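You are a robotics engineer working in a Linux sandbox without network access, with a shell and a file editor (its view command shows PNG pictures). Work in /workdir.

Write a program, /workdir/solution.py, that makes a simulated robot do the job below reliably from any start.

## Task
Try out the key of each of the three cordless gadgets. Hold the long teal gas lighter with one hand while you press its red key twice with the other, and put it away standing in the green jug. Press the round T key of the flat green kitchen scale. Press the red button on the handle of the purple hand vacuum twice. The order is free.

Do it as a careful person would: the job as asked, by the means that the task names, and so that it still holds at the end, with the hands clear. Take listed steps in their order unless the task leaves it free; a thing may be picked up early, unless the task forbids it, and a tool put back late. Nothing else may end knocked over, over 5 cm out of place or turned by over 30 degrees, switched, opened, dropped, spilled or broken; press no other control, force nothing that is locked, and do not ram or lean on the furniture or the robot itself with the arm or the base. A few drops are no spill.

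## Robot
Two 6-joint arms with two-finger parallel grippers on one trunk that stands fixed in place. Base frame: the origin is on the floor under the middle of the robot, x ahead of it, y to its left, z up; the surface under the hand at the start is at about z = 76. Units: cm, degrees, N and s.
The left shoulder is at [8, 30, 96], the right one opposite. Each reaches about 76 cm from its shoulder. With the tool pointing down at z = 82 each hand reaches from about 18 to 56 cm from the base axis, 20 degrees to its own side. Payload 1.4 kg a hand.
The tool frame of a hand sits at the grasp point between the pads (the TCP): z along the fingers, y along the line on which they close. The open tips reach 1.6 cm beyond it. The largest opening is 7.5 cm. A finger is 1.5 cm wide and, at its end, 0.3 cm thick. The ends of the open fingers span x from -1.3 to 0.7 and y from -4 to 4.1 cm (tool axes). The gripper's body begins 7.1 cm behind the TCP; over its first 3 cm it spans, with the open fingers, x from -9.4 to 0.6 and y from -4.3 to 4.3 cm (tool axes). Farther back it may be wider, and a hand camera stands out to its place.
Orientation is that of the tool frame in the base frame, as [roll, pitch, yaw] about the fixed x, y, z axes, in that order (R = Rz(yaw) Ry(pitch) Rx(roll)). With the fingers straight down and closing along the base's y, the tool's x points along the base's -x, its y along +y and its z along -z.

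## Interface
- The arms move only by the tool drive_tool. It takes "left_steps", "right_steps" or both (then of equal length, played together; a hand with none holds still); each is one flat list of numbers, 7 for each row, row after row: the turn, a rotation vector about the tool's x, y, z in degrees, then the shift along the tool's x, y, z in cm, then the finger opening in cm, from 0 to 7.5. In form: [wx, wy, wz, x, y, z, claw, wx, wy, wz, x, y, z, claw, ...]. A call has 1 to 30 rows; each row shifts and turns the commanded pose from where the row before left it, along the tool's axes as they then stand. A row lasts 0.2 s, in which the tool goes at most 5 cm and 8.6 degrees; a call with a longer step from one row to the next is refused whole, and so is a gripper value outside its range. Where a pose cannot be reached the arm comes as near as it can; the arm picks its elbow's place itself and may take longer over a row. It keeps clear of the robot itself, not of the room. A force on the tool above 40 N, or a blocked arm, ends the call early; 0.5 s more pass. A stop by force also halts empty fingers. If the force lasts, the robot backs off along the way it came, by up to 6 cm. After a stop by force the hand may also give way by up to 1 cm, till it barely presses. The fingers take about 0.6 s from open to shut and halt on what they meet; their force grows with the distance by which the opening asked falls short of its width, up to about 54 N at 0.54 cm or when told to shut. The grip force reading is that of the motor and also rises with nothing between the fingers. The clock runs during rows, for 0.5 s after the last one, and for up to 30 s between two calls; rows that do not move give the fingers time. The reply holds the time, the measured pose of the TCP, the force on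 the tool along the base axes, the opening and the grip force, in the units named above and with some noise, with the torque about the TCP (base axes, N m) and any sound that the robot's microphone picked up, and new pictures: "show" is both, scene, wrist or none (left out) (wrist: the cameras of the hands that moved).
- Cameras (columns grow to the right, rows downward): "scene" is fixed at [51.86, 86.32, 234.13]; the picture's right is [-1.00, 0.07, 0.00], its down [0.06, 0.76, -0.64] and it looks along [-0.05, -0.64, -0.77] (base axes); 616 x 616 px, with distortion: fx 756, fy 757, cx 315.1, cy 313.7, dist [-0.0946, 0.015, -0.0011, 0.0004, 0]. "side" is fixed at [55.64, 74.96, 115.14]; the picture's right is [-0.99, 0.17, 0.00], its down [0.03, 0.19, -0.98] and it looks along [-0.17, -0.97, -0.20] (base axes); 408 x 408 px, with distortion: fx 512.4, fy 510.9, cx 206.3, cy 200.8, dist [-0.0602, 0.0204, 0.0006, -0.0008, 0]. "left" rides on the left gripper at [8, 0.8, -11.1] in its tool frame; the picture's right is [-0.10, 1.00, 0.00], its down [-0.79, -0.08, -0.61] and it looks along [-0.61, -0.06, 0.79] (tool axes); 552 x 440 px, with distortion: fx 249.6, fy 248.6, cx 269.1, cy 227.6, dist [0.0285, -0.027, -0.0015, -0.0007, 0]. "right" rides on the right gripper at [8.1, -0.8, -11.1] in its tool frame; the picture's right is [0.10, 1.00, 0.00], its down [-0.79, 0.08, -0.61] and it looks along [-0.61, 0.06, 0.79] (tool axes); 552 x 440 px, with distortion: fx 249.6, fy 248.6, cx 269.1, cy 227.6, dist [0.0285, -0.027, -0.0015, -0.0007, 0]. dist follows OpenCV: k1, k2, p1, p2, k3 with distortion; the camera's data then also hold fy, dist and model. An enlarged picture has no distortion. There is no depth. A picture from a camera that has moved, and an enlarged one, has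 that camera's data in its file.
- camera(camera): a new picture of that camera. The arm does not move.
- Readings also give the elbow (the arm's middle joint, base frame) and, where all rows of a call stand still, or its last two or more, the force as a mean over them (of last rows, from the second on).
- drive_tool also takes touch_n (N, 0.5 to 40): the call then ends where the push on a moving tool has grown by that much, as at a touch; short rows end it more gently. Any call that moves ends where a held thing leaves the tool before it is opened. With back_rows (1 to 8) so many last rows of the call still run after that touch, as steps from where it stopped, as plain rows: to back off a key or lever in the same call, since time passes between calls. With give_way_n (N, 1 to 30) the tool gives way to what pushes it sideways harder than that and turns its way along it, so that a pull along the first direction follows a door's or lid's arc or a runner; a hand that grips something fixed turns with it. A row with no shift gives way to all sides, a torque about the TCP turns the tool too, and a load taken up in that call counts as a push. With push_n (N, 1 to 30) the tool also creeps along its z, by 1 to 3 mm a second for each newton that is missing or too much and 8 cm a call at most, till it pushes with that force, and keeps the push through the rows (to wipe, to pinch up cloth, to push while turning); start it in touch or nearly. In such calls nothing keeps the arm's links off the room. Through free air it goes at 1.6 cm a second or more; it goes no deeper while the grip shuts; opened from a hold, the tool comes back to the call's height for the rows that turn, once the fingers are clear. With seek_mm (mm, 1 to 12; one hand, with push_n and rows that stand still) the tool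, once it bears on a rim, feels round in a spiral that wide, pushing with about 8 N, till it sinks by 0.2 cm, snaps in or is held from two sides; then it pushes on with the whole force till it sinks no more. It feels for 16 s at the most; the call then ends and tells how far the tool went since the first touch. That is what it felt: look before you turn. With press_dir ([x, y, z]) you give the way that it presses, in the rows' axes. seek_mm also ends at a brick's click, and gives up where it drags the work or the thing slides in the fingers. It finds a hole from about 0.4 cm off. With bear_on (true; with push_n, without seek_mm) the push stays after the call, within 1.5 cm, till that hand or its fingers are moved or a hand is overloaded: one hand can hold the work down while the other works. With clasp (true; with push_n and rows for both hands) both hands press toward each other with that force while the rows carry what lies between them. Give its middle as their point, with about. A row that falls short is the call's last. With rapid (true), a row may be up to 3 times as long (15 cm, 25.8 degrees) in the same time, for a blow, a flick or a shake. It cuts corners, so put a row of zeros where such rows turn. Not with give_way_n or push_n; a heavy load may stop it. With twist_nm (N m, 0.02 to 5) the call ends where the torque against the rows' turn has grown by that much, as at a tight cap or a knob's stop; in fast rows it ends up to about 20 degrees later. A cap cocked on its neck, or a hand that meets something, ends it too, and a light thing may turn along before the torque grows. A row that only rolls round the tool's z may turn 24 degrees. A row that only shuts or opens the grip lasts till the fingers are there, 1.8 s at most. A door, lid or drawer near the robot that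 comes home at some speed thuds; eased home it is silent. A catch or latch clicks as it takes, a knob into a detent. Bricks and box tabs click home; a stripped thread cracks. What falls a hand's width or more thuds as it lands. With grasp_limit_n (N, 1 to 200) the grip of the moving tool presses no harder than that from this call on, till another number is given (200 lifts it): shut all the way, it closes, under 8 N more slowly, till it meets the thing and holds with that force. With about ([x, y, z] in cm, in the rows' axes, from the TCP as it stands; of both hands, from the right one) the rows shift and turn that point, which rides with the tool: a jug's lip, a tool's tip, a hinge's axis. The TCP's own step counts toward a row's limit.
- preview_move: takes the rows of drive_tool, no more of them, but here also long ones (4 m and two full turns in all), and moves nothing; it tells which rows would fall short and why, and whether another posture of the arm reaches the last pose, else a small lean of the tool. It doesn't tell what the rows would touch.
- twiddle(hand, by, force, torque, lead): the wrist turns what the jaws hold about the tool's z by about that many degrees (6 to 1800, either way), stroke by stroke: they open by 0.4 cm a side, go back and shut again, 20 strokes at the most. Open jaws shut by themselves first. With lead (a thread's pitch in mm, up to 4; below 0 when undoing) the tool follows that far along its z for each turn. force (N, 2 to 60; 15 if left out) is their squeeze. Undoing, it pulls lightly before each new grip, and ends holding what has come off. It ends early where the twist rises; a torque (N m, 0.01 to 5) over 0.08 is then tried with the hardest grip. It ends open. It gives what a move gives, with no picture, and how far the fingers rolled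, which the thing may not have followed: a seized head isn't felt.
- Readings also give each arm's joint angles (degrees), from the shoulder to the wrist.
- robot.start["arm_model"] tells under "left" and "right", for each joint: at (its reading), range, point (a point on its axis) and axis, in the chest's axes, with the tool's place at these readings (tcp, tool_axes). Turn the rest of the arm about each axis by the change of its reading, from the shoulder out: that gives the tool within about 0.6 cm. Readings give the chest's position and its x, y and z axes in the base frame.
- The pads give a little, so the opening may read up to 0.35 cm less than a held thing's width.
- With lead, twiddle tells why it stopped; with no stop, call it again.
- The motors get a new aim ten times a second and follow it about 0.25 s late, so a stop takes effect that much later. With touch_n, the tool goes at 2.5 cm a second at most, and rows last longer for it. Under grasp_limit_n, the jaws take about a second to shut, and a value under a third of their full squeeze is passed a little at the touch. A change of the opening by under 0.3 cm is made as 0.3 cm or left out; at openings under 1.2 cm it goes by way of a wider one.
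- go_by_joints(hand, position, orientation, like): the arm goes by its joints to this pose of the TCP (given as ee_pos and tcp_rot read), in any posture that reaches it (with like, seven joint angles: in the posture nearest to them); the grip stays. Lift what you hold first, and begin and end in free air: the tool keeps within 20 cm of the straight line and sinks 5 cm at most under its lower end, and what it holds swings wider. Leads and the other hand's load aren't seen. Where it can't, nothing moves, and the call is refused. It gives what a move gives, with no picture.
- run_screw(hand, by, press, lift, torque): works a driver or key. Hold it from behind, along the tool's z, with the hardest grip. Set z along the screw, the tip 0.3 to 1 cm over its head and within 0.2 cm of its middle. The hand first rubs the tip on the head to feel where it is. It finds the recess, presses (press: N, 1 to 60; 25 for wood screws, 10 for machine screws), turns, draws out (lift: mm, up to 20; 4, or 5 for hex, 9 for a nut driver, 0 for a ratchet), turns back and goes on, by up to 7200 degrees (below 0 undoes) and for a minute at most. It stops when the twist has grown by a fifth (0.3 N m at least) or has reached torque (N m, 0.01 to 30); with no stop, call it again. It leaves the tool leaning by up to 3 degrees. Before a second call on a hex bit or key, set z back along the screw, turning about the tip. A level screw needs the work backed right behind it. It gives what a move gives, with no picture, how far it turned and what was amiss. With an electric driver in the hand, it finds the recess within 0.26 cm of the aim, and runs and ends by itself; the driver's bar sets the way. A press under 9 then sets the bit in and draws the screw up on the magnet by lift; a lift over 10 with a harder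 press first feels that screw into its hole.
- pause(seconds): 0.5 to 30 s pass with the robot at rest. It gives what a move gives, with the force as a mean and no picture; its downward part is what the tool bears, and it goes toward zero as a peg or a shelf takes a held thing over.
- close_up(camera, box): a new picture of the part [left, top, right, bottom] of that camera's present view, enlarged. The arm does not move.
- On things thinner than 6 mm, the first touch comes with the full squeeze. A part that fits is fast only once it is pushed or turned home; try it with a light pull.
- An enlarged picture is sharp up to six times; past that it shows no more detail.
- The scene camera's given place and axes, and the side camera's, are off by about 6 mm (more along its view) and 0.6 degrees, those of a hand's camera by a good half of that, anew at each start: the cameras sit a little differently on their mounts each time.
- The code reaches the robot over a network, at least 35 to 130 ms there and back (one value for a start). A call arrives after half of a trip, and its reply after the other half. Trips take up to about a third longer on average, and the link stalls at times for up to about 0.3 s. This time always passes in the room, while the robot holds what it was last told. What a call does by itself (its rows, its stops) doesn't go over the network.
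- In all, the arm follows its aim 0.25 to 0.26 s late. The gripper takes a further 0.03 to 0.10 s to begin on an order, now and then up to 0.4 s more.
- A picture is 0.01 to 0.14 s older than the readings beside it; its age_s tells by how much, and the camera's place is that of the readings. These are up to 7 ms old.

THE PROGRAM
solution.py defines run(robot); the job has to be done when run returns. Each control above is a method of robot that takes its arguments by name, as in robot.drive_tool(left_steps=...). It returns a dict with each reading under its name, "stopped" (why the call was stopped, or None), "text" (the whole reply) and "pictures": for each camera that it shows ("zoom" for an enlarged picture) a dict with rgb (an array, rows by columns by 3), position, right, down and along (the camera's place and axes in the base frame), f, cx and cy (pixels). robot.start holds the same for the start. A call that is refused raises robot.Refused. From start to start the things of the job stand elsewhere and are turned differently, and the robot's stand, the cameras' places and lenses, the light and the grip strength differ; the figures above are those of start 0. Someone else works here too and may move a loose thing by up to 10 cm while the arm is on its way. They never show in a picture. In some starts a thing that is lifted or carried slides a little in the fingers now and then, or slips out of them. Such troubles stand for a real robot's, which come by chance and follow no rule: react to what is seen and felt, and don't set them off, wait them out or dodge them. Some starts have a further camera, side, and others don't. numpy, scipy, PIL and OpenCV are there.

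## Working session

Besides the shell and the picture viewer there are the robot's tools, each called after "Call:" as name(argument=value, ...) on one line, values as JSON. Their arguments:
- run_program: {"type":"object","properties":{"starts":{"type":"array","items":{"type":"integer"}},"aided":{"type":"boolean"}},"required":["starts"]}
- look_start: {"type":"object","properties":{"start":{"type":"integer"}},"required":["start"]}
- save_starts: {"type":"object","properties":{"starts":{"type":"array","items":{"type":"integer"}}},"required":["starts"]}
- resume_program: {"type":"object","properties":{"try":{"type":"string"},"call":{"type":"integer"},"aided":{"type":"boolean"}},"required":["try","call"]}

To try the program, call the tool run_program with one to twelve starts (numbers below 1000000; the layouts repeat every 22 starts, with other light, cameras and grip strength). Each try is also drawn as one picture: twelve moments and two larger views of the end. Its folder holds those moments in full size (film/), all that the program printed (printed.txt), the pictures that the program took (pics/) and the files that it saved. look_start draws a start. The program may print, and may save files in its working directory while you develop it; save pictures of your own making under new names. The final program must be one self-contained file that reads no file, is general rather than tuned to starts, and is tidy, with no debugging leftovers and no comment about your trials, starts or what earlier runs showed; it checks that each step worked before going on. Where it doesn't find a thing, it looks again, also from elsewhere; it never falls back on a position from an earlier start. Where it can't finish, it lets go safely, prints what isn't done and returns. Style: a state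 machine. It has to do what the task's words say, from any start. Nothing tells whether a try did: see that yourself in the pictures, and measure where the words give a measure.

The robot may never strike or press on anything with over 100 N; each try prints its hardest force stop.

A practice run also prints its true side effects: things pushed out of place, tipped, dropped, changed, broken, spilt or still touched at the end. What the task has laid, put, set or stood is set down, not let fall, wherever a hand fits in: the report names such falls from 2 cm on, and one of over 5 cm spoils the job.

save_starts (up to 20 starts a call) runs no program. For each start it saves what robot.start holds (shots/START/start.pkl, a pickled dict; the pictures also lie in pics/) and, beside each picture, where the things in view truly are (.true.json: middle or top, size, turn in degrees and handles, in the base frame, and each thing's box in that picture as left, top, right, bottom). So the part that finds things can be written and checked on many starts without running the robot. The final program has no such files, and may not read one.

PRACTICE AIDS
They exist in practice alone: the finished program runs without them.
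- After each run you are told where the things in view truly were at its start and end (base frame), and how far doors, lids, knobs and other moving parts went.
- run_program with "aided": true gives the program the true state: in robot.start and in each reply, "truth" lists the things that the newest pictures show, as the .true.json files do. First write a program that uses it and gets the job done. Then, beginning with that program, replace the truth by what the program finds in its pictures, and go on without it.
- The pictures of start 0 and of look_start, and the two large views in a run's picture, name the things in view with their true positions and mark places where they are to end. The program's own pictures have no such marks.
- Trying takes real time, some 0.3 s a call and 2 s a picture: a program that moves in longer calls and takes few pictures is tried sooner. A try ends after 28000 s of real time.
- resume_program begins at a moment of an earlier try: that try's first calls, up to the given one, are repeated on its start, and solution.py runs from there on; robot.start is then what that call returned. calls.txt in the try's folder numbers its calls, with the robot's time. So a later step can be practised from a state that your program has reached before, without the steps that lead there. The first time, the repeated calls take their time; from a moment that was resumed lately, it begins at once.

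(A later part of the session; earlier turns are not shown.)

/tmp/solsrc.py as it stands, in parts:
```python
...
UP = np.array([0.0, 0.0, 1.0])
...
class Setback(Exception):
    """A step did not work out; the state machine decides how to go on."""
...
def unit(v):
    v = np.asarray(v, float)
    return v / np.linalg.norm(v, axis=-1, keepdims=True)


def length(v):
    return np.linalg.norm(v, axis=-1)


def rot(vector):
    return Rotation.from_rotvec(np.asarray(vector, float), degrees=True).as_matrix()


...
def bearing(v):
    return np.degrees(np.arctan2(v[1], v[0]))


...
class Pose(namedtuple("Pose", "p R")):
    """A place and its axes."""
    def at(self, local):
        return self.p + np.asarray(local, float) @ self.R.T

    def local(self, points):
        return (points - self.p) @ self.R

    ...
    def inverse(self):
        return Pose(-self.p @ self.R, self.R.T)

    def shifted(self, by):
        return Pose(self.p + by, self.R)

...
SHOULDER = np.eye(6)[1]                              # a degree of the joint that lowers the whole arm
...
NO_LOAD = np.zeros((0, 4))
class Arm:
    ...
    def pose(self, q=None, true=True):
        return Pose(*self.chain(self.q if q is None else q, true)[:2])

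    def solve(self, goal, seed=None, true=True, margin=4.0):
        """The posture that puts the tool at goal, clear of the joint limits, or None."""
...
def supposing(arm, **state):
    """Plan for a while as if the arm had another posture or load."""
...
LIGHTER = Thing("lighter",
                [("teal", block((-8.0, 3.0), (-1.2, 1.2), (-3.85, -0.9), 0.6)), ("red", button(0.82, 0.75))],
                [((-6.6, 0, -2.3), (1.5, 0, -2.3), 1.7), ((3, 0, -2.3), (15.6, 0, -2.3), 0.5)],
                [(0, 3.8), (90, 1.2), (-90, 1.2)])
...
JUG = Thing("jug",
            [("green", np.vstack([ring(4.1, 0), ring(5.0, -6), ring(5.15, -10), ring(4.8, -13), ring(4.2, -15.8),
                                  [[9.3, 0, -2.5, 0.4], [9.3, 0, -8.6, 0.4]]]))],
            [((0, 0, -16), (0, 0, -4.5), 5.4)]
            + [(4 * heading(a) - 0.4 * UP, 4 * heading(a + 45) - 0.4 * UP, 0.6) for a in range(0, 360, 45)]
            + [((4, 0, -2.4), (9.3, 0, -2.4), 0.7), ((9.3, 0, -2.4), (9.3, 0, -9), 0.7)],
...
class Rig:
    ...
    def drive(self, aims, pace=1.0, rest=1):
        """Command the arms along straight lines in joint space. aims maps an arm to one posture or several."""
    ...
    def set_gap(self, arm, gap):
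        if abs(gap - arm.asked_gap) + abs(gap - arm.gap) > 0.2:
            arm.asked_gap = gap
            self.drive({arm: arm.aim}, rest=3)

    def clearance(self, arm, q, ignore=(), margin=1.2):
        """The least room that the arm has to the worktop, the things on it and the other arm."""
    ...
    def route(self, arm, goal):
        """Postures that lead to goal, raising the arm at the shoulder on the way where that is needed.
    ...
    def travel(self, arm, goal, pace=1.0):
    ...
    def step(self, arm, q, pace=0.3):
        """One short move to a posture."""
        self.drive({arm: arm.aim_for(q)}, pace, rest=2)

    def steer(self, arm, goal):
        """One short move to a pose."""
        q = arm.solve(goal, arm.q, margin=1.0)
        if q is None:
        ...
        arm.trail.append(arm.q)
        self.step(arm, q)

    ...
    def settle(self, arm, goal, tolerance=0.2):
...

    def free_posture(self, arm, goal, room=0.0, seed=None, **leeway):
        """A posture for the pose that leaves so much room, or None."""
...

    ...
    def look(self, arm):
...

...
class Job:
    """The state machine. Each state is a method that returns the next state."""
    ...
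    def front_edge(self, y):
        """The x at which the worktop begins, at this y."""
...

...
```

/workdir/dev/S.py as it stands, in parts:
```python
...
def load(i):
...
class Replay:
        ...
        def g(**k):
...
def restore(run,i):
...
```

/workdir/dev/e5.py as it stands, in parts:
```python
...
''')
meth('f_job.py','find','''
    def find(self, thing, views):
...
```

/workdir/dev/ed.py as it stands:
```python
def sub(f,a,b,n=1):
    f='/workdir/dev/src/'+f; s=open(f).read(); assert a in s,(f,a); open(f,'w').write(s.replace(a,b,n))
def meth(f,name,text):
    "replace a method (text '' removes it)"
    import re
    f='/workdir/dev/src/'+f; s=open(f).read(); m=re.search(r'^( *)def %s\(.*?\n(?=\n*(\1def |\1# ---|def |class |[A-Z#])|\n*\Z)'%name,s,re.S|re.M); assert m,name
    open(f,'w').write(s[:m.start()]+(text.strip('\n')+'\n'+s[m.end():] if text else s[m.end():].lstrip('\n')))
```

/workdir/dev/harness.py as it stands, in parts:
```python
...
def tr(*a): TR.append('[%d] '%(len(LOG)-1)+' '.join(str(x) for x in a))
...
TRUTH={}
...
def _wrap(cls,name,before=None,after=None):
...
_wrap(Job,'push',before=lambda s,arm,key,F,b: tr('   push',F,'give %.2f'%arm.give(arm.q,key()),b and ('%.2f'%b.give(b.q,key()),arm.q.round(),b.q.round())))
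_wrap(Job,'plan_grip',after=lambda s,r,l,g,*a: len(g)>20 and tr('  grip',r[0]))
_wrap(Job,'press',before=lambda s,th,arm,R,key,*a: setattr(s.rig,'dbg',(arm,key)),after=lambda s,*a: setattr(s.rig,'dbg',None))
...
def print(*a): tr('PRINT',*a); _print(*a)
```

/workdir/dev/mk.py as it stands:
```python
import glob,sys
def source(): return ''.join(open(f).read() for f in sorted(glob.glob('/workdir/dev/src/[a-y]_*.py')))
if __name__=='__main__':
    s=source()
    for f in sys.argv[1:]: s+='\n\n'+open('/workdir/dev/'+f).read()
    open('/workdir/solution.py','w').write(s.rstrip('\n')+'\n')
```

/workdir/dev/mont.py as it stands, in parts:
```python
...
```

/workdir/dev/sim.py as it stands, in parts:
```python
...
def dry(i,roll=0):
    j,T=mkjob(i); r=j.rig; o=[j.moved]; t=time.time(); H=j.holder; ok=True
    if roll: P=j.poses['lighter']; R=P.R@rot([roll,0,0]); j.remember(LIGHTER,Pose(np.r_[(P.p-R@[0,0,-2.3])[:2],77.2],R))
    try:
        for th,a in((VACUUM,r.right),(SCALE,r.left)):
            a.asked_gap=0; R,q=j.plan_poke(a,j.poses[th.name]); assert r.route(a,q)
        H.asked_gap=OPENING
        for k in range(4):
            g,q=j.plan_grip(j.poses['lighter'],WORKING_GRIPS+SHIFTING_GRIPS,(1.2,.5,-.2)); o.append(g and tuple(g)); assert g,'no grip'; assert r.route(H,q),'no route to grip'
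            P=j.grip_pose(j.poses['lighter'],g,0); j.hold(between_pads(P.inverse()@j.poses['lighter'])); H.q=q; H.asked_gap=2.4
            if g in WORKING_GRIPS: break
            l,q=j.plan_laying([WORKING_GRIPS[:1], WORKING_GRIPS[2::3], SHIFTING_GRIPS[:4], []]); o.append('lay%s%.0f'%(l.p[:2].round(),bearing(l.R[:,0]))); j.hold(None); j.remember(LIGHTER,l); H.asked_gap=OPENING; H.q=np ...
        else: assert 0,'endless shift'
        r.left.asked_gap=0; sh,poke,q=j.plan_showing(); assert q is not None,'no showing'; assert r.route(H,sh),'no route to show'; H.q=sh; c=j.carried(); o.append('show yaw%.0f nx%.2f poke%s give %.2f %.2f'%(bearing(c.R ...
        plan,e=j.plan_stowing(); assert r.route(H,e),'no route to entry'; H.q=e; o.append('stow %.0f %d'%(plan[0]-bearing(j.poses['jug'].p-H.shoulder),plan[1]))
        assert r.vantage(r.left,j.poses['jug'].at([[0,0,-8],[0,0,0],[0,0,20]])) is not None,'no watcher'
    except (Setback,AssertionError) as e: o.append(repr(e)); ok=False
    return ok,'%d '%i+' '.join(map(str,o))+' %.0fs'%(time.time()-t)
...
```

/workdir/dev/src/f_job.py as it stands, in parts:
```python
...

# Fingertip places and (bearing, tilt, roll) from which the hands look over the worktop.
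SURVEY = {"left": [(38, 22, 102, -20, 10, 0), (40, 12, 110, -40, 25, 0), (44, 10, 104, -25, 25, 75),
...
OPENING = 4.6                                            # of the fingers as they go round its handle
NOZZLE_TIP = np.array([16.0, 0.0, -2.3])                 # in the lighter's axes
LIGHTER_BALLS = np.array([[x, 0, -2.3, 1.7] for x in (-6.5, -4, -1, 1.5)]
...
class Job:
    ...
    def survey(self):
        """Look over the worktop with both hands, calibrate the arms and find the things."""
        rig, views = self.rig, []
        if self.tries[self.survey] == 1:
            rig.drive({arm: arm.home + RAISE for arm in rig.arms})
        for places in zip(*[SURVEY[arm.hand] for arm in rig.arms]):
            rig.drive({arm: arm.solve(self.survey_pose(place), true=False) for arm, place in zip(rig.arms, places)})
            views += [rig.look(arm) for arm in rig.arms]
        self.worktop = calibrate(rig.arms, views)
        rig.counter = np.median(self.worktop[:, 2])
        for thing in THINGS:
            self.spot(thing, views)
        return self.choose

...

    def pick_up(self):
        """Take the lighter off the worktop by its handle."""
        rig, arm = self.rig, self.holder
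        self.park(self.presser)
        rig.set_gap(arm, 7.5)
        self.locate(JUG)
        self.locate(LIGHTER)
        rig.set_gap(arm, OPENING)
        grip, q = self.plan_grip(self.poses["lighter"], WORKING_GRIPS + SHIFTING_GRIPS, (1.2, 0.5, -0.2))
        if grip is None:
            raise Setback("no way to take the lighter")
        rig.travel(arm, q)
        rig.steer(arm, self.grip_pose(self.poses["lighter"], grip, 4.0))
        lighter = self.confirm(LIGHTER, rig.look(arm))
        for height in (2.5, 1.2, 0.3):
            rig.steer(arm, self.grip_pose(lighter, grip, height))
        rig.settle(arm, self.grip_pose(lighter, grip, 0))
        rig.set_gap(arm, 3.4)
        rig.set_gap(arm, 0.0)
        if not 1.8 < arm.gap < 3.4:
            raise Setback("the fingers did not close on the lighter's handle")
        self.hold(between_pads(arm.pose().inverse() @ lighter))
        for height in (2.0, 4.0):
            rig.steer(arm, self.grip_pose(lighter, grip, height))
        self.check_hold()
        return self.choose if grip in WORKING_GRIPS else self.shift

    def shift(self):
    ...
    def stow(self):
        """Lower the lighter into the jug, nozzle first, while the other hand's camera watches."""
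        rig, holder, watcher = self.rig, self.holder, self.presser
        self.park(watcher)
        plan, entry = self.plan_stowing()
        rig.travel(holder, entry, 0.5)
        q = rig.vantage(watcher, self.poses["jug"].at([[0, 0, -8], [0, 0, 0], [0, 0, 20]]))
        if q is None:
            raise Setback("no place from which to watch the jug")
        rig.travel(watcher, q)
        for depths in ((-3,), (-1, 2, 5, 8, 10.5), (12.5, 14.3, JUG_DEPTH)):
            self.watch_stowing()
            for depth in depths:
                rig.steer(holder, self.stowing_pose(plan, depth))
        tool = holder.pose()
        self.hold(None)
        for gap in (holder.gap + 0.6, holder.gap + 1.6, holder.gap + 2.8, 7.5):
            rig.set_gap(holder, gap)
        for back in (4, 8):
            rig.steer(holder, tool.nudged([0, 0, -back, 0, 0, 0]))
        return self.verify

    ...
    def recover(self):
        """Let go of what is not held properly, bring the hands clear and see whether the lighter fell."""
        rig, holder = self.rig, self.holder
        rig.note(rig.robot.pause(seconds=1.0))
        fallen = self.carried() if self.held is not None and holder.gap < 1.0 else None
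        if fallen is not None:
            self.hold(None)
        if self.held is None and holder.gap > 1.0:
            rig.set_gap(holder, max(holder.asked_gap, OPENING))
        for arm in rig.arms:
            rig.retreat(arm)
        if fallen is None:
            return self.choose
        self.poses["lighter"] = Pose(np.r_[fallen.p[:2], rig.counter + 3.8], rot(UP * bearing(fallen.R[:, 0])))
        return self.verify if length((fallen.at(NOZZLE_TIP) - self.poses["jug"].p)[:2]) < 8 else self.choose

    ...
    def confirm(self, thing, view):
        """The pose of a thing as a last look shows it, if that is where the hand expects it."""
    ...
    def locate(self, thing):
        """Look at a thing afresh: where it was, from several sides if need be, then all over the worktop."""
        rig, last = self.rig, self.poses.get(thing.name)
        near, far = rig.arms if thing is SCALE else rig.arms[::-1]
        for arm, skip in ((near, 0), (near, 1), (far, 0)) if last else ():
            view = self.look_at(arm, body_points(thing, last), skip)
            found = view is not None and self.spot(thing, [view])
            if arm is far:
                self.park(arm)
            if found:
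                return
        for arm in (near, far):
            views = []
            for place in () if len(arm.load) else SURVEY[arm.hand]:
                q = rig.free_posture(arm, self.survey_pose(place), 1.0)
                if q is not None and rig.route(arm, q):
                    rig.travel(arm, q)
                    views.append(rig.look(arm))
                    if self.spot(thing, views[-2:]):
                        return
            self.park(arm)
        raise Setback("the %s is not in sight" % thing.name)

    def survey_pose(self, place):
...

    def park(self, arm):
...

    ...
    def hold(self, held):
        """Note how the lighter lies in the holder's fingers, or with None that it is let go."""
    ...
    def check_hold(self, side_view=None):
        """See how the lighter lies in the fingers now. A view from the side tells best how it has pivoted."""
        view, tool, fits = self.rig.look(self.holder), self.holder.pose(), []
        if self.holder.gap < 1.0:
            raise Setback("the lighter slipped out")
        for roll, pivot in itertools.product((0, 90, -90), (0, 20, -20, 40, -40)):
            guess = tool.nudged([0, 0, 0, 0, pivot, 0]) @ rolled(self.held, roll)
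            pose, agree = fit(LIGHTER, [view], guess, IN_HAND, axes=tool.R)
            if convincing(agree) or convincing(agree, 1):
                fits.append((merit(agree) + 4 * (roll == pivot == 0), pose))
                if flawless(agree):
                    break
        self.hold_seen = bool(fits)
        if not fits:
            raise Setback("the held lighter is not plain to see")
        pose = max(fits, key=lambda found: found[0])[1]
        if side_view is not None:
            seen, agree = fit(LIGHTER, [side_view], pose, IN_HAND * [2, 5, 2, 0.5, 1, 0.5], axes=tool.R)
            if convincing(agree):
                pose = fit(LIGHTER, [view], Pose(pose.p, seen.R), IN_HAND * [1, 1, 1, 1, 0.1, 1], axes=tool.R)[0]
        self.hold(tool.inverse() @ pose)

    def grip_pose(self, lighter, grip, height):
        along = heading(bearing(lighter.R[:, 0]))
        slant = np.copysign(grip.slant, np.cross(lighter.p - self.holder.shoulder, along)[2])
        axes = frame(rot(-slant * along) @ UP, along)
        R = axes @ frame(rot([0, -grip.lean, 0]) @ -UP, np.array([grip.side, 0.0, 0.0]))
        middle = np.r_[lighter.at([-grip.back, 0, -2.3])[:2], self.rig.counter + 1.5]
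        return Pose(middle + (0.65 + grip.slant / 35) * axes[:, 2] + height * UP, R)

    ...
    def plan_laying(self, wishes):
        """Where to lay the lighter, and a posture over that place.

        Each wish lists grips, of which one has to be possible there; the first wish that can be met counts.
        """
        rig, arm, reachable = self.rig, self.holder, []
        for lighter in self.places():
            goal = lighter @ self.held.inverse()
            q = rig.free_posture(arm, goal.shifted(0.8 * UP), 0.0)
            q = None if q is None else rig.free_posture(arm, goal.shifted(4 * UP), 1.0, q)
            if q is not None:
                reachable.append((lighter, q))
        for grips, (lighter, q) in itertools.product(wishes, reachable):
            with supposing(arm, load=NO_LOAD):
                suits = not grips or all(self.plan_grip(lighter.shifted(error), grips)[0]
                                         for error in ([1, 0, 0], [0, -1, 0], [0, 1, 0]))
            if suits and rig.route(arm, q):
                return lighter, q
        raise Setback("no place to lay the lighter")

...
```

```bash
cd /workdir/dev; export OMP_NUM_THREADS=1 OPENBLAS_NUM_THREADS=1; grep -h -A12 "grip Grip.*slant=[123]0" /workdir/runs/0{19,20,21,22,23}*/trace.txt | grep -E "grip|hold" | cut -c1-210 | head -30
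cat > e6.py <<'E'
from ed import *
import re
f='/workdir/dev/src/f_job.py'; s=open(f).read()
a=s.index('# Fingertip places and'); b=s.index('NOZZLE_TIP =')
s=s[:a]+'''# Postures from which the hands look over the worktop.
SURVEY = {"left": np.array([[14, 14, 79, 77, 89, -6], [27, 19, 54, 82, 85, -12], [35, 17, 76, 63, 94, -66],
                            [23, 27, 69, 63, 65, -27], [34, 22, 73, 63, 107, 11], [33, 43, 41, 76, 91, 3]], float),
          "right": np.array([[0, 16, 76, 78, 90, 0], [-19, 16, 64, 79, 91, 3], [-11, 10, 82, 63, 86, 70],
                             [-6, 24, 71, 71, 61, -32], [3, 23, 68, 75, 115, 50], [11, 17, 74, 68, 90, -49]], float)}
# Ways to take the lighter. lean: of the fingers toward its nozzle; slant: of the fingers away from the robot;
# side: 1 with the camera over the nozzle, else -1; back: the distance behind its key; play: of the open fingers.
Grip = namedtuple("Grip", "lean slant side back play", defaults=[2.2])
WORKING_GRIPS = [Grip(lean, slant, 1, 2.5) for slant in (0, 5, 10) for lean in (30, 25, 20)]
SHIFTING_GRIPS = [Grip(lean, slant, side, back) for slant in (0, 10, 20, 30) for back in (2.5, -1.5, 5.0)
                  for lean in (10, 0, -10, -20, -30, 20, 30) for side in (1, -1)]
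NOZZLE_GRIPS = [Grip(lean, slant, side, back) for slant in (0, 10, 20) for back in (-5.0, -7.5)
                for lean in (0, -15, -30, -40) for side in (-1, 1)]
NARROW_GRIPS = [grip._replace(slant=grip.slant + 10, play=1.3) for grip in SHIFTING_GRIPS]
SHUT = 0.4                                               # a smaller opening means that nothing is held
'''+s[b:]
open(f,'w').write(s)
sub('f_job.py','''        for places in zip(*[SURVEY[arm.hand] for arm in rig.arms]):
            rig.drive({arm: arm.solve(self.survey_pose(place), true=False) for arm, place in zip(rig.arms, places)})
''','''        for postures in zip(*[SURVEY[arm.hand] for arm in rig.arms]):
            rig.drive(dict(zip(rig.arms, postures)))
''')
sub('f_job.py','''            for place in () if len(arm.load) else SURVEY[arm.hand]:
                q = rig.free_posture(arm, self.survey_pose(place), 1.0)
                if q is not None and rig.route(arm, q):''','''            for q in () if len(arm.load) else SURVEY[arm.hand]:
                if rig.clearance(arm, q) > 1.0 and rig.route(arm, q):''')
meth('f_job.py','survey_pose','')
meth('f_job.py','pick_up','''
    def pick_up(self):
        """Take the lighter off the worktop."""
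        rig, arm = self.rig, self.holder
        self.park(self.presser)
        rig.set_gap(arm, 7.5)
        self.locate(JUG)
        self.locate(LIGHTER)
        grip, q = self.plan_taking()
        width = grip_width(self.poses["lighter"], grip)
        rig.set_gap(arm, width + grip.play)
        rig.travel(arm, q)
        rig.steer(arm, self.grip_pose(self.poses["lighter"], grip, 4.0))
        lighter = self.confirm(LIGHTER, rig.look(arm))
        for height in (2.5, 1.2, 0.3):
            rig.steer(arm, self.grip_pose(lighter, grip, height))
        rig.settle(arm, self.grip_pose(lighter, grip, 0))
        rig.set_gap(arm, width + 1.0)
        rig.set_gap(arm, 0.0)
        if not width - 0.6 < arm.gap < width + 1.0:
            raise Setback("the fingers did not close on the lighter")
        self.hold(between_pads(arm.pose().inverse() @ lighter, square=grip not in NOZZLE_GRIPS))
        for height in (2.0, 4.0):
            rig.steer(arm, self.grip_pose(lighter, grip, height))
        self.check_hold()
        return self.choose if grip in WORKING_GRIPS else self.shift
''')
meth('f_job.py','between_pads','''
def between_pads(held, square):
    """The lighter's pose in tool axes once the pads have centred it and, if square, turned two faces square."""
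    face = max(held.R.T[1:], key=lambda axis: abs(axis[1])) if square else unit(np.cross(held.R[:, 0], UP))
    R = rot(np.degrees(np.cross(face, [0, np.sign(face[1]), 0]))) @ held.R
    middle = np.array([held.local(np.zeros(3))[0], 0, -2.3])
    return Pose(held.at(middle) * [1, 0, 1] - R @ middle, R)


def grip_width(lighter, grip):
    """How wide the lying lighter is where a grip takes it."""
    return 1.0 if grip in NOZZLE_GRIPS else 2.4 if lighter.R[2, 2] > 0.7 else 3.0
''')
meth('f_job.py','plan_grip','''
    def plan_grip(self, lighter, grips, margin=1.2):
        """The first of the grips that the holder can make and a posture over it, or None."""
        rig, arm = self.rig, self.holder
        for grip in grips:
            if lighter.R[2, 2] < 0.7 and abs(grip.back) < 2:         # a pad would bear on the key
                continue
            low, high = (self.grip_pose(lighter, grip, height) for height in (0, 6))
            with supposing(arm, load=NO_LOAD, asked_gap=grip_width(lighter, grip) + grip.play):
                q = rig.free_posture(arm, low, ignore=["lighter"], margin=margin)
                q = None if q is None else rig.free_posture(arm, high, 0.0, q, margin=margin)
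            if q is not None:
                return grip, q
        return None

    def plan_taking(self):
        """The handiest grip that the lighter's neighbours leave room for, and a posture over it."""
        handy, awkward = WORKING_GRIPS + SHIFTING_GRIPS, NOZZLE_GRIPS + NARROW_GRIPS
        for grips, margin in ((handy, 1.2), (handy, 0.5), (awkward, 1.0), (awkward, 0.3), (awkward, -0.4)):
            plan = self.plan_grip(self.poses["lighter"], grips, margin)
            if plan:
                return plan
        raise Setback("no way to take the lighter")
''')
sub('f_job.py','''        return Pose(middle + (0.65 + grip.slant / 35) * axes[:, 2] + height * UP, R)''',
'''        shy = 0.65 + grip.slant * (grip_width(lighter, grip) + grip.play) / 160      # keeps the lower finger up
        return Pose(middle + shy * axes[:, 2] + height * UP, R)''')
sub('f_job.py','''            with supposing(arm, load=NO_LOAD):
                suits = not grips or all(self.plan_grip(lighter.shifted(error), grips)[0]
                                         for error in ([1, 0, 0], [0, -1, 0], [0, 1, 0]))
            if suits and rig.route(arm, q):''','''            nearby = (lighter.shifted(error) for error in ([1, 0, 0], [0, -1, 0], [0, 1, 0]))
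            if (not grips or all(self.plan_grip(pose, grips) for pose in nearby)) and rig.route(arm, q):''')
sub('f_job.py','''        self.hold(None)
        rig.set_gap(arm, OPENING)
''','''        self.hold(None)
        rig.set_gap(arm, arm.gap + 2.3)
''')
sub('f_job.py','''holder.gap < 1.0 else None''','''holder.gap < SHUT else None''')
sub('f_job.py','''        if self.held is None and holder.gap > 1.0:
            rig.set_gap(holder, max(holder.asked_gap, OPENING))''','''        if self.held is None and holder.asked_gap < SHUT < holder.gap:
            rig.set_gap(holder, min(holder.gap + 2.0, 7.5))''')
sub('f_job.py','''        if self.holder.gap < 1.0:''','''        if self.holder.gap < SHUT:''')
E
python3 e6.py; grep -n "OPENING\|survey_pose" src/*.py
python3 - <<'E'
s=open('/workdir/dev/sim.py').read()
s=s.replace("        H.asked_gap=OPENING\n","")
s=s.replace("g,q=j.plan_grip(j.poses['lighter'],WORKING_GRIPS+SHIFTING_GRIPS,(1.2,.5,-.2));","g,q=j.plan_taking(); w=grip_width(j.poses['lighter'],g); H.asked_gap=w+g.play;")
s=s.replace("between_pads(P.inverse()@j.poses['lighter'])); H.q=q; H.asked_gap=2.4","between_pads(P.inverse()@j.poses['lighter'],g not in NOZZLE_GRIPS)); H.q=H.solve(j.grip_pose(j.poses['lighter'],g,4),q); H.asked_gap=0")
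s=s.replace("H.asked_gap=OPENING; ","")
open('/workdir/dev/sim.py','w').write(s)
E
python3 sim.py 2013 0 9 | cut -c1-250
cat > t33.py <<'E'
from S import *
j,L,V=restore('023_start40',91); r=j.rig; H=j.holder
t=time.time(); g,q=j.plan_taking(); print(g,q,time.time()-t, r.route(H,q)); l=j.poses['lighter']
j.hold(between_pads(j.grip_pose(l,g,0).inverse()@l,False)); H.q=H.solve(j.grip_pose(l,g,4),q); H.asked_gap=0
t=time.time(); l,q=j.plan_laying([WORKING_GRIPS[:1], WORKING_GRIPS[2::3], SHIFTING_GRIPS[:4], []]); print(l.p,bearing(l.R[:,0]),l.R[:,2],q,time.time()-t)
E
python3 t33.py
```

```text
[72]   grip Grip(lean=20, slant=10, side=1, back=2.5)
[86]   hold [ 2.73 -0.05 -0.31] [  0.74 -15.91  -0.45] gap 2.34 lighter [ 52.74 -28.24  83.95] yaw 109 up [-0.14 -0.11  0.98] | err [ 0.21 -0.12 -0.15] true (108.0, 11)
[91]   hold [2.64 0.04 0.19] [  0.15 -19.8   -0.17] gap 2.34 lighter [ 53.7  -12.15  83.97] yaw 92 up [-0.77  0.01  0.64] | err [ 0.3   0.11 -0.28] true (88.0, 51)
[97]   hold [2.65 0.02 0.29] [  1.37 -21.88  -0.43] gap 2.34 lighter [ 53.75 -12.12  83.9 ] yaw 90 up [-0.75  0.04  0.66] | err [ 0.36  0.05 -0.25] true (88.0, 51)
[73]   grip Grip(lean=10, slant=10, side=-1, back=-1.5)
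[89]   hold [ 0.78 -0.06 -1.52] [ -17.93   -0.01 -178.78] gap 2.33 lighter [ 50.57 -26.8   83.83] yaw 91 up [-0.17  0.02  0.98] | err [ 0.15  0.1  -0.27] true (92.0, 10)
[92]   hold [ 0.92  0.   -1.58] [ -13.39    0.6  -179.08] gap 2.33 lighter [ 45.92 -24.16  83.61] yaw 85 up [ 0.   -0.05  1.  ] | err [ 0.02  0.16 -0.19] true (86.0, 2)
[90]   grip Grip(lean=-30, slant=30, side=1, back=5.0)
[103]   hold [ 4.65  0.13 -2.47] [ 3.15 29.71  0.15] gap 2.3 lighter [ 55.78 -34.68  82.37] yaw 109 up [-0.4  -0.16  0.9 ] | err [-0.06 -0.1   0.11] true (110.0, 26)
[106]   hold [ 4.4   0.05 -1.99] [ 4.65 37.04 -0.28] gap 2.3 lighter [ 50.88 -32.39  83.52] yaw 70 up [-0.01 -0.13  0.99] | err [-0.32 -0.48 -0.28] true (70.0, 1)
[130]   grip Grip(lean=10, slant=20, side=1, back=5.0)
2013 lighter[ 8. -2.] (10, 20, 1, 5.0, 1.3) lay[ 52. -24.]70 (30, 0, 1, 2.5, 2.2) show yaw80 nx-0.75 poke[-0.7  0.2 -0.7] give 0.63 0.43 stow 0 8 4s
0  (20, 10, 1, 2.5, 2.2) show yaw80 nx-0.75 poke[-0.8  0.  -0.6] give 0.69 0.39 stow 0 8 1s
9  (0, 0, 1, 2.5, 2.2) lay[ 51. -20.]-80 (30, 0, 1, 2.5, 2.2) show yaw80 nx-0.75 poke[-0.7  0.2 -0.7] give 0.63 0.43 stow 0 8 3s
Grip(lean=-40, slant=0, side=1, back=-5.0, play=2.2) [ -1.21  29.99 103.28  19.97 120.95  47.34] 1.0942401885986328 [array([ -1.21,  29.99, 103.28,  19.97, 120.95,  47.34])]
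[ 49.13 -24.    79.96] 100.0 [0. 0. 1.] [ 23.87  49.88  72.18  69.15 128.94 109.07] 2.8220741748809814
```

```bash
cd /workdir/dev; export OMP_NUM_THREADS=1 OPENBLAS_NUM_THREADS=1
python3 - <<'E'
s=open('/workdir/dev/harness.py').read()
s=s.replace("_wrap(Job,'plan_grip',after=lambda s,r,l,g,*a: len(g)>20 and tr('  grip',r[0]))","_wrap(Job,'plan_taking',after=lambda s,r: tr('  grip',r[0]))")
open('/workdir/dev/harness.py','w').write(s)
E
cat > mkscen.py <<'E'
"python3 mkscen.py 3:nozzle 5:drop+ ... : test build that plays a scenario, told apart by the layout"
from S import *
import os
d={}
for a in sys.argv[1:]:
    n,k=a.split(':'); T=load(int(n)%22)[1]; d[k+' '+n]=T['gas lighter']['centre'][:2]
open('scen_.py','w').write('SCEN=%r\n'%d+open('scen.py').read()); os.system('python3 mk.py harness.py scen_.py')
E
cat > scen.py <<'E'
_init=Job.__init__
def init(s,robot):
    _init(s,robot); s.presses['vacuum']=s.presses['scale']=0
    p=np.array(TRUTH['gas lighter']['centre'][:2]); s.scen=min(SCEN,key=lambda k:length(p-SCEN[k])).split()[0]; tr('scenario',s.scen); s.played=False
Job.__init__=init
_pt=Job.plan_taking
def plan_taking(s):
    if s.scen.startswith('nozzle') and not s.played:
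        G={'nozzle':[Grip(-40,0,1,-5.0)],'nozzle2':[Grip(0,10,-1,-7.5),Grip(-15,10,1,-7.5)]}[s.scen]+NOZZLE_GRIPS
        r=s.plan_grip(s.poses['lighter'],G,0.5); tr('  grip',r[0]); return r
    return _pt(s)
Job.plan_taking=plan_taking
_wrap(Job,'lay_down',before=lambda s,*a: s.scen.startswith('nozzle') and setattr(s,'played',True))
_tl=Job.try_lighter
def try_lighter(s):
    if s.scen.startswith('drop') and not s.played:
        s.played=True; H=s.holder; r=s.rig; sg=1 if s.scen=='drop+' else -1
        for h,roll,yaw,y in itertools.product((5.5,6.5,8),(60,55,50),(80,95,65,110),(-22,-28,-16)):
            l=Pose(np.array([s.front_edge(y)+8,y,r.counter+h]),rot([0,0,-sg*yaw])@rot([sg*roll,0,0])); q=r.free_posture(H,l@s.held.inverse(),0.3)
            if q is not None and r.route(H,q): break
        tr('drop',h,roll,yaw,y); r.travel(H,q,0.5); r.set_gap(H,5.0); r.step(H,H.q-8*SHOULDER); r.set_gap(H,0.0)
        raise Setback('dropped for the test')
    return _tl(s)
Job.try_lighter=try_lighter
E
python3 mkscen.py 3:nozzle 9:nozzle2 5:drop+ 17:drop-; head -1 scen_.py
```

```text
SCEN={'nozzle 3': [53.3, -30.5], 'nozzle2 9': [50.6, -23.5], 'drop+ 5': [51.7, -31.9], 'drop- 17': [49.0, -18.6]}
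```

Call:
run_program(starts=[3,9,5,17], aided=true)

```text
start 3: the program ran to its end; ended at 396 s after 254 calls; force stops 0; side effects: none; picture: runs/024_start3/film.png
truly, at the start (base frame, cm): gas lighter middle [53.3, -30.5, 77.5], turned -71.0 degrees; lighter trigger middle [52.0, -26.7, 79.4], slid to -0.0 (shut 0.0, open 0.4); jug middle [49.7, -52.3, 84.0], turned 4.0 degrees; kitchen scale tare button middle [47.5, -1.1, 77.4], slid to -0.0 (shut 0.0, open 0.2); hand vacuum power button middle [66.3, -28.6, 91.2], slid to -0.0 (shut 0.0, open 0.2); capsule lid middle [59.0, 38.3, 100.1], turned to -0.0 degrees (shut 0.0, open 100.0); right larder door middle [4.5, -78.7, 99.4], turned to 0.0 degrees (shut 0.0, open 88.0); coffee machine middle [65.7, 37.7, 87.6], turned -95.0 degrees; kitchen scale middle [54.0, 2.3, 76.6], turned -95.0 degrees; water tank middle [75.7, 36.7, 86.7], turned -95.0 degrees; coffee machine cord middle [76.4, 27.6, 77.4]; toaster cancel button middle [63.1, 61.1, 79.8], slid to -0.0 (shut 0.0, open 0.2); coffee machine plug middle [81.0, 22.7, 86.0], turned -98.0 degrees; toaster browning dial middle [69.0, 60.1, 79.8], turned to 100.0 degrees (shut 0.0, open 250.0); fifth sideboard door middle [50.0, 19.7, 46.5], turned to 0.0 degrees (shut 0.0, open 95.0); pea can middle [22.2, -89.5, 123.4], turned -175.0 degrees
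truly, at the end (base frame, cm): gas lighter middle [54.6, -30.0, 77.5], turned -65.0 degrees; lighter trigger middle [52.9, -26.3, 79.4], slid to -0.0 (shut 0.0, open 0.4); jug middle [49.7, -52.3, 84.0], turned 4.0 degrees; kitchen scale tare button middle [47.5, -1.1, 77.4], slid to -0.0 (shut 0.0, open 0.2); hand vacuum power button middle [66.3, -28.6, 91.2], slid to -0.0 (shut 0.0, open 0.2); capsule lid middle [59.0, 38.3, 100.1], turned to -0.0 degrees (shut 0.0, open 100.0); coffee key middle [68.1, 33.9, 96.5], slid to -0.0 (shut 0.0, open 0.4); coffee machine middle [65.7, 37.7, 87.6], turned -95.0 degrees; hand vacuum middle [67.0, -20.6, 83.6], turned -95.0 degrees; kitchen scale middle [54.0, 2.3, 76.6], turned -95.0 degrees; water tank middle [75.7, 36.7, 86.7], turned -95.0 degrees
truly, parts that move: lighter trigger slides from 0 (shut) to 4 (open) mm: -0 at the start, -0 to -0 on the way, -0 at the end; kitchen scale tare button slides from 0 (shut) to 2 (open) mm: -0 at the start, -0 to -0 on the way, -0 at the end; hand vacuum power button slides from 0 (shut) to 2 (open) mm: -0 at the start, -0 to -0 on the way, -0 at the end; capsule lid turns from 0 (shut) to 100 (open) degrees: -0 at the start, -0 to -0 on the way, -0 at the end; right larder door turns from 0 (shut) to 88 (open) degrees: 0 at the start, 0 to 0 on the way, 0 at the end; toaster cancel button slides from 0 (shut) to 2 (open) mm: -0 at the start, -0 to -0 on the way, -0 at the end; toaster browning dial turns from 0 (shut) to 250 (open) degrees: 100 at the start, 100 to 100 on the way, 100 at the end; fifth sideboard door turns from 0 (shut) to 95 (open) degrees: 0 at the start, 0 to 0 on the way, 0 at the end
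pick_up: the fingers did not close on the lighter
pick_up: the fingers did not close on the lighter
pick_up: the fingers did not close on the lighter
pick_up: the fingers did not close on the lighter
pick_up: the fingers did not close on the lighter
pick_up: the fingers did not close on the lighter
pick_up: the fingers did not close on the lighter
pick_up: the fingers did not close on the lighter
pick_up: the lighter was out of sight
pick_up: the fingers did not close on the lighter
Not done: the lighter's key still needs 2 press(es).
Not done: the lighter is not standing in the jug.

start 9: the program ran to its end; ended at 261 s after 162 calls; force stops 0; side effects: none; picture: runs/024_start9/film.png
truly, at the start (base frame, cm): gas lighter middle [50.6, -23.5, 77.5], turned -103.0 degrees; lighter trigger middle [51.5, -19.6, 79.4], slid to -0.0 (shut 0.0, open 0.4); jug middle [55.9, -52.0, 84.0], turned -31.0 degrees; kitchen scale tare button middle [47.5, 3.8, 77.4], slid to -0.0 (shut 0.0, open 0.2); hand vacuum power button middle [66.3, -23.7, 91.2], slid to -0.0 (shut 0.0, open 0.2); capsule lid middle [59.0, 38.3, 100.1], turned to -0.0 degrees (shut 0.0, open 100.0); coffee machine middle [65.7, 37.7, 87.6], turned -95.0 degrees; kitchen scale middle [54.0, 7.2, 76.6], turned -95.0 degrees; coffee key middle [68.1, 33.9, 96.5], slid to -0.0 (shut 0.0, open 0.4); hand vacuum middle [67.0, -15.7, 83.6], turned -95.0 degrees; water tank middle [75.7, 36.7, 86.7], turned -95.0 degrees; coffee machine cord middle [76.4, 27.6, 77.4]; toaster cancel button middle [63.1, 61.1, 79.8], slid to -0.0 (shut 0.0, open 0.2); coffee machine plug middle [81.0, 22.7, 86.0], turned -98.0 degrees; toaster browning dial middle [69.0, 60.1, 79.8], turned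 to 100.0 degrees (shut 0.0, open 250.0); sixth sideboard door middle [46.5, -17.4, 46.5], turned to 0.0 degrees (shut 0.0, open 95.0)
truly, at the end (base frame, cm): gas lighter middle [57.6, -53.2, 88.0], turned -25.0 degrees; lighter trigger middle [54.8, -51.8, 91.2], slid to -0.0 (shut 0.0, open 0.4); jug middle [55.9, -52.0, 84.0], turned -31.0 degrees; kitchen scale tare button middle [47.5, 3.8, 77.4], slid to -0.0 (shut 0.0, open 0.2); hand vacuum power button middle [66.3, -23.7, 91.2], slid to -0.0 (shut 0.0, open 0.2); capsule lid middle [59.0, 38.3, 100.1], turned to -0.0 degrees (shut 0.0, open 100.0); coffee key middle [68.1, 33.9, 96.5], slid to -0.0 (shut 0.0, open 0.4); coffee machine middle [65.7, 37.7, 87.6], turned -95.0 degrees; hand vacuum middle [67.0, -15.7, 83.6], turned -95.0 degrees; kitchen scale middle [54.0, 7.2, 76.6], turned -95.0 degrees; water tank middle [75.7, 36.7, 86.7], turned -95.0 degrees
truly, parts that move: lighter trigger slides from 0 (shut) to 4 (open) mm: -0 at the start, -0 to 3.9 on the way, -0 at the end; kitchen scale tare button slides from 0 (shut) to 2 (open) mm: -0 at the start, -0 to -0 on the way, -0 at the end; hand vacuum power button slides from 0 (shut) to 2 (open) mm: -0 at the start, -0 to -0 on the way, -0 at the end; capsule lid turns from 0 (shut) to 100 (open) degrees: -0 at the start, -0 to -0 on the way, -0 at the end; coffee key slides from 0 (shut) to 4 (open) mm: -0 at the start, -0 to -0 on the way, -0 at the end; toaster cancel button slides from 0 (shut) to 2 (open) mm: -0 at the start, -0 to -0 on the way, -0 at the end; toaster browning dial turns from 0 (shut) to 250 (open) degrees: 100 at the start, 100 to 100 on the way, 100 at the end; sixth sideboard door turns from 0 (shut) to 95 (open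) degrees: 0 at the start, 0 to 0 on the way, 0 at the end

start 5: the program ran to its end; ended at 308 s after 187 calls; force stops 0; side effects: none; picture: runs/024_start5/film.png
truly, at the start (base frame, cm): gas lighter middle [51.7, -31.9, 77.5], turned -69.0 degrees; lighter trigger middle [50.2, -28.2, 79.4], slid to -0.0 (shut 0.0, open 0.4); jug middle [49.0, -55.8, 84.0], turned 60.0 degrees; kitchen scale tare button middle [47.5, -2.2, 77.4], slid to -0.0 (shut 0.0, open 0.2); hand vacuum power button middle [66.3, -29.7, 91.2], slid to -0.0 (shut 0.0, open 0.2); capsule lid middle [59.0, 33.3, 100.1], turned to -0.0 degrees (shut 0.0, open 100.0); coffee machine middle [65.7, 32.7, 87.6], turned -95.0 degrees; right larder door middle [4.5, -83.7, 99.4], turned to 0.0 degrees (shut 0.0, open 88.0); coffee key middle [68.1, 28.9, 96.5], slid to -0.0 (shut 0.0, open 0.4); kitchen scale middle [54.0, 1.2, 76.6], turned -95.0 degrees; toaster cancel button middle [63.1, 56.1, 79.8], slid to -0.0 (shut 0.0, open 0.2); water tank middle [75.7, 31.7, 86.7], turned -95.0 degrees; coffee machine cord middle [76.4, 22.6, 77.4]; toaster browning dial middle [69.0, 55.1, 79.8], turned to 100.0 degrees (shut 0.0, open 250.0); coffee machine plug middle [81.0, 17.7, 86.0], turned -98.0 degrees
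truly, at the end (base frame, cm): gas lighter middle [50.0, -53.8, 88.0], turned -24.0 degrees; lighter trigger middle [47.2, -52.6, 91.2], slid to -0.0 (shut 0.0, open 0.4); jug middle [49.0, -55.8, 84.0], turned 60.0 degrees; kitchen scale tare button middle [47.5, -2.2, 77.4], slid to -0.0 (shut 0.0, open 0.2); hand vacuum power button middle [66.3, -29.7, 91.2], slid to -0.0 (shut 0.0, open 0.2); capsule lid middle [59.0, 33.3, 100.1], turned to -0.0 degrees (shut 0.0, open 100.0); coffee key middle [68.1, 28.9, 96.5], slid to -0.0 (shut 0.0, open 0.4); coffee machine middle [65.7, 32.7, 87.6], turned -95.0 degrees; hand vacuum middle [67.0, -21.7, 83.6], turned -95.0 degrees; kitchen scale middle [54.0, 1.2, 76.6], turned -95.0 degrees; water tank middle [75.7, 31.7, 86.7], turned -95.0 degrees
truly, parts that move: lighter trigger slides from 0 (shut) to 4 (open) mm: -0 at the start, -0 to 3.4 on the way, -0 at the end; kitchen scale tare button slides from 0 (shut) to 2 (open) mm: -0 at the start, -0 to -0 on the way, -0 at the end; hand vacuum power button slides from 0 (shut) to 2 (open) mm: -0 at the start, -0 to -0 on the way, -0 at the end; capsule lid turns from 0 (shut) to 100 (open) degrees: -0 at the start, -0 to -0 on the way, -0 at the end; right larder door turns from 0 (shut) to 88 (open) degrees: 0 at the start, 0 to 0 on the way, 0 at the end; coffee key slides from 0 (shut) to 4 (open) mm: -0 at the start, -0 to -0 on the way, -0 at the end; toaster cancel button slides from 0 (shut) to 2 (open) mm: -0 at the start, -0 to -0 on the way, -0 at the end; toaster browning dial turns from 0 (shut) to 250 (open) degrees: 100 at the start, 100 to 100 on the way, 100 at the end
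try_lighter: dropped for the test

start 17: the program ran to its end; ended at 246 s after 155 calls; force stops 0; side effects: none; picture: runs/024_start17/film.png
truly, at the start (base frame, cm): gas lighter middle [49.0, -18.6, 77.5], turned 80.0 degrees; lighter trigger middle [48.3, -22.5, 79.4], slid to -0.0 (shut 0.0, open 0.4); jug middle [58.1, -52.8, 84.0], turned 70.0 degrees; kitchen scale tare button middle [42.5, 4.5, 77.4], slid to -0.0 (shut 0.0, open 0.2); hand vacuum power button middle [61.3, -23.0, 91.2], slid to -0.0 (shut 0.0, open 0.2); hand vacuum middle [62.0, -15.0, 83.6], turned -95.0 degrees; capsule lid middle [54.0, 38.3, 100.1], turned to -0.0 degrees (shut 0.0, open 100.0); coffee machine middle [60.7, 37.7, 87.6], turned -95.0 degrees; kitchen scale middle [49.0, 7.9, 76.6], turned -95.0 degrees; coffee key middle [63.1, 33.9, 96.5], slid to -0.0 (shut 0.0, open 0.4); water tank middle [70.7, 36.7, 86.7], turned -95.0 degrees; toaster cancel button middle [58.1, 61.1, 79.8], slid to -0.0 (shut 0.0, open 0.2); coffee machine cord middle [71.4, 27.6, 77.4]; sixth sideboard door middle [41.5, -17.4, 46.5], turned to 0.0 degrees (shut 0.0, open 95.0)
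truly, at the end (base frame, cm): gas lighter middle [58.3, -50.3, 87.8], turned -26.0 degrees; lighter trigger middle [56.0, -51.4, 91.5], slid to -0.0 (shut 0.0, open 0.4); jug middle [58.1, -52.8, 84.0], turned 70.0 degrees; kitchen scale tare button middle [42.5, 4.5, 77.4], slid to -0.0 (shut 0.0, open 0.2); hand vacuum power button middle [61.3, -23.0, 91.2], slid to -0.0 (shut 0.0, open 0.2); capsule lid middle [54.0, 38.3, 100.1], turned to -0.0 degrees (shut 0.0, open 100.0); hand vacuum middle [62.0, -15.0, 83.6], turned -95.0 degrees; coffee machine middle [60.7, 37.7, 87.6], turned -95.0 degrees; coffee key middle [63.1, 33.9, 96.5], slid to -0.0 (shut 0.0, open 0.4); kitchen scale middle [49.0, 7.9, 76.6], turned -95.0 degrees
truly, parts that move: lighter trigger slides from 0 (shut) to 4 (open) mm: -0 at the start, -0 to 4 on the way, -0 at the end; kitchen scale tare button slides from 0 (shut) to 2 (open) mm: -0 at the start, -0 to -0 on the way, -0 at the end; hand vacuum power button slides from 0 (shut) to 2 (open) mm: -0 at the start, -0 to -0 on the way, -0 at the end; capsule lid turns from 0 (shut) to 100 (open) degrees: -0 at the start, -0 to -0 on the way, -0 at the end; coffee key slides from 0 (shut) to 4 (open) mm: -0 at the start, -0 to -0 on the way, -0 at the end; toaster cancel button slides from 0 (shut) to 2 (open) mm: -0 at the start, -0 to -0 on the way, -0 at the end; sixth sideboard door turns from 0 (shut) to 95 (open) degrees: 0 at the start, 0 to 0 on the way, 0 at the end; left larder door turns from 0 (shut) to 80 (open) degrees: 0 at the start, 0 to 0 on the way, 0 at the end
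try_lighter: a move ended early: stopped in row 6 (right hand): the held thing left the tool; the commanded pose is now the measured one
```

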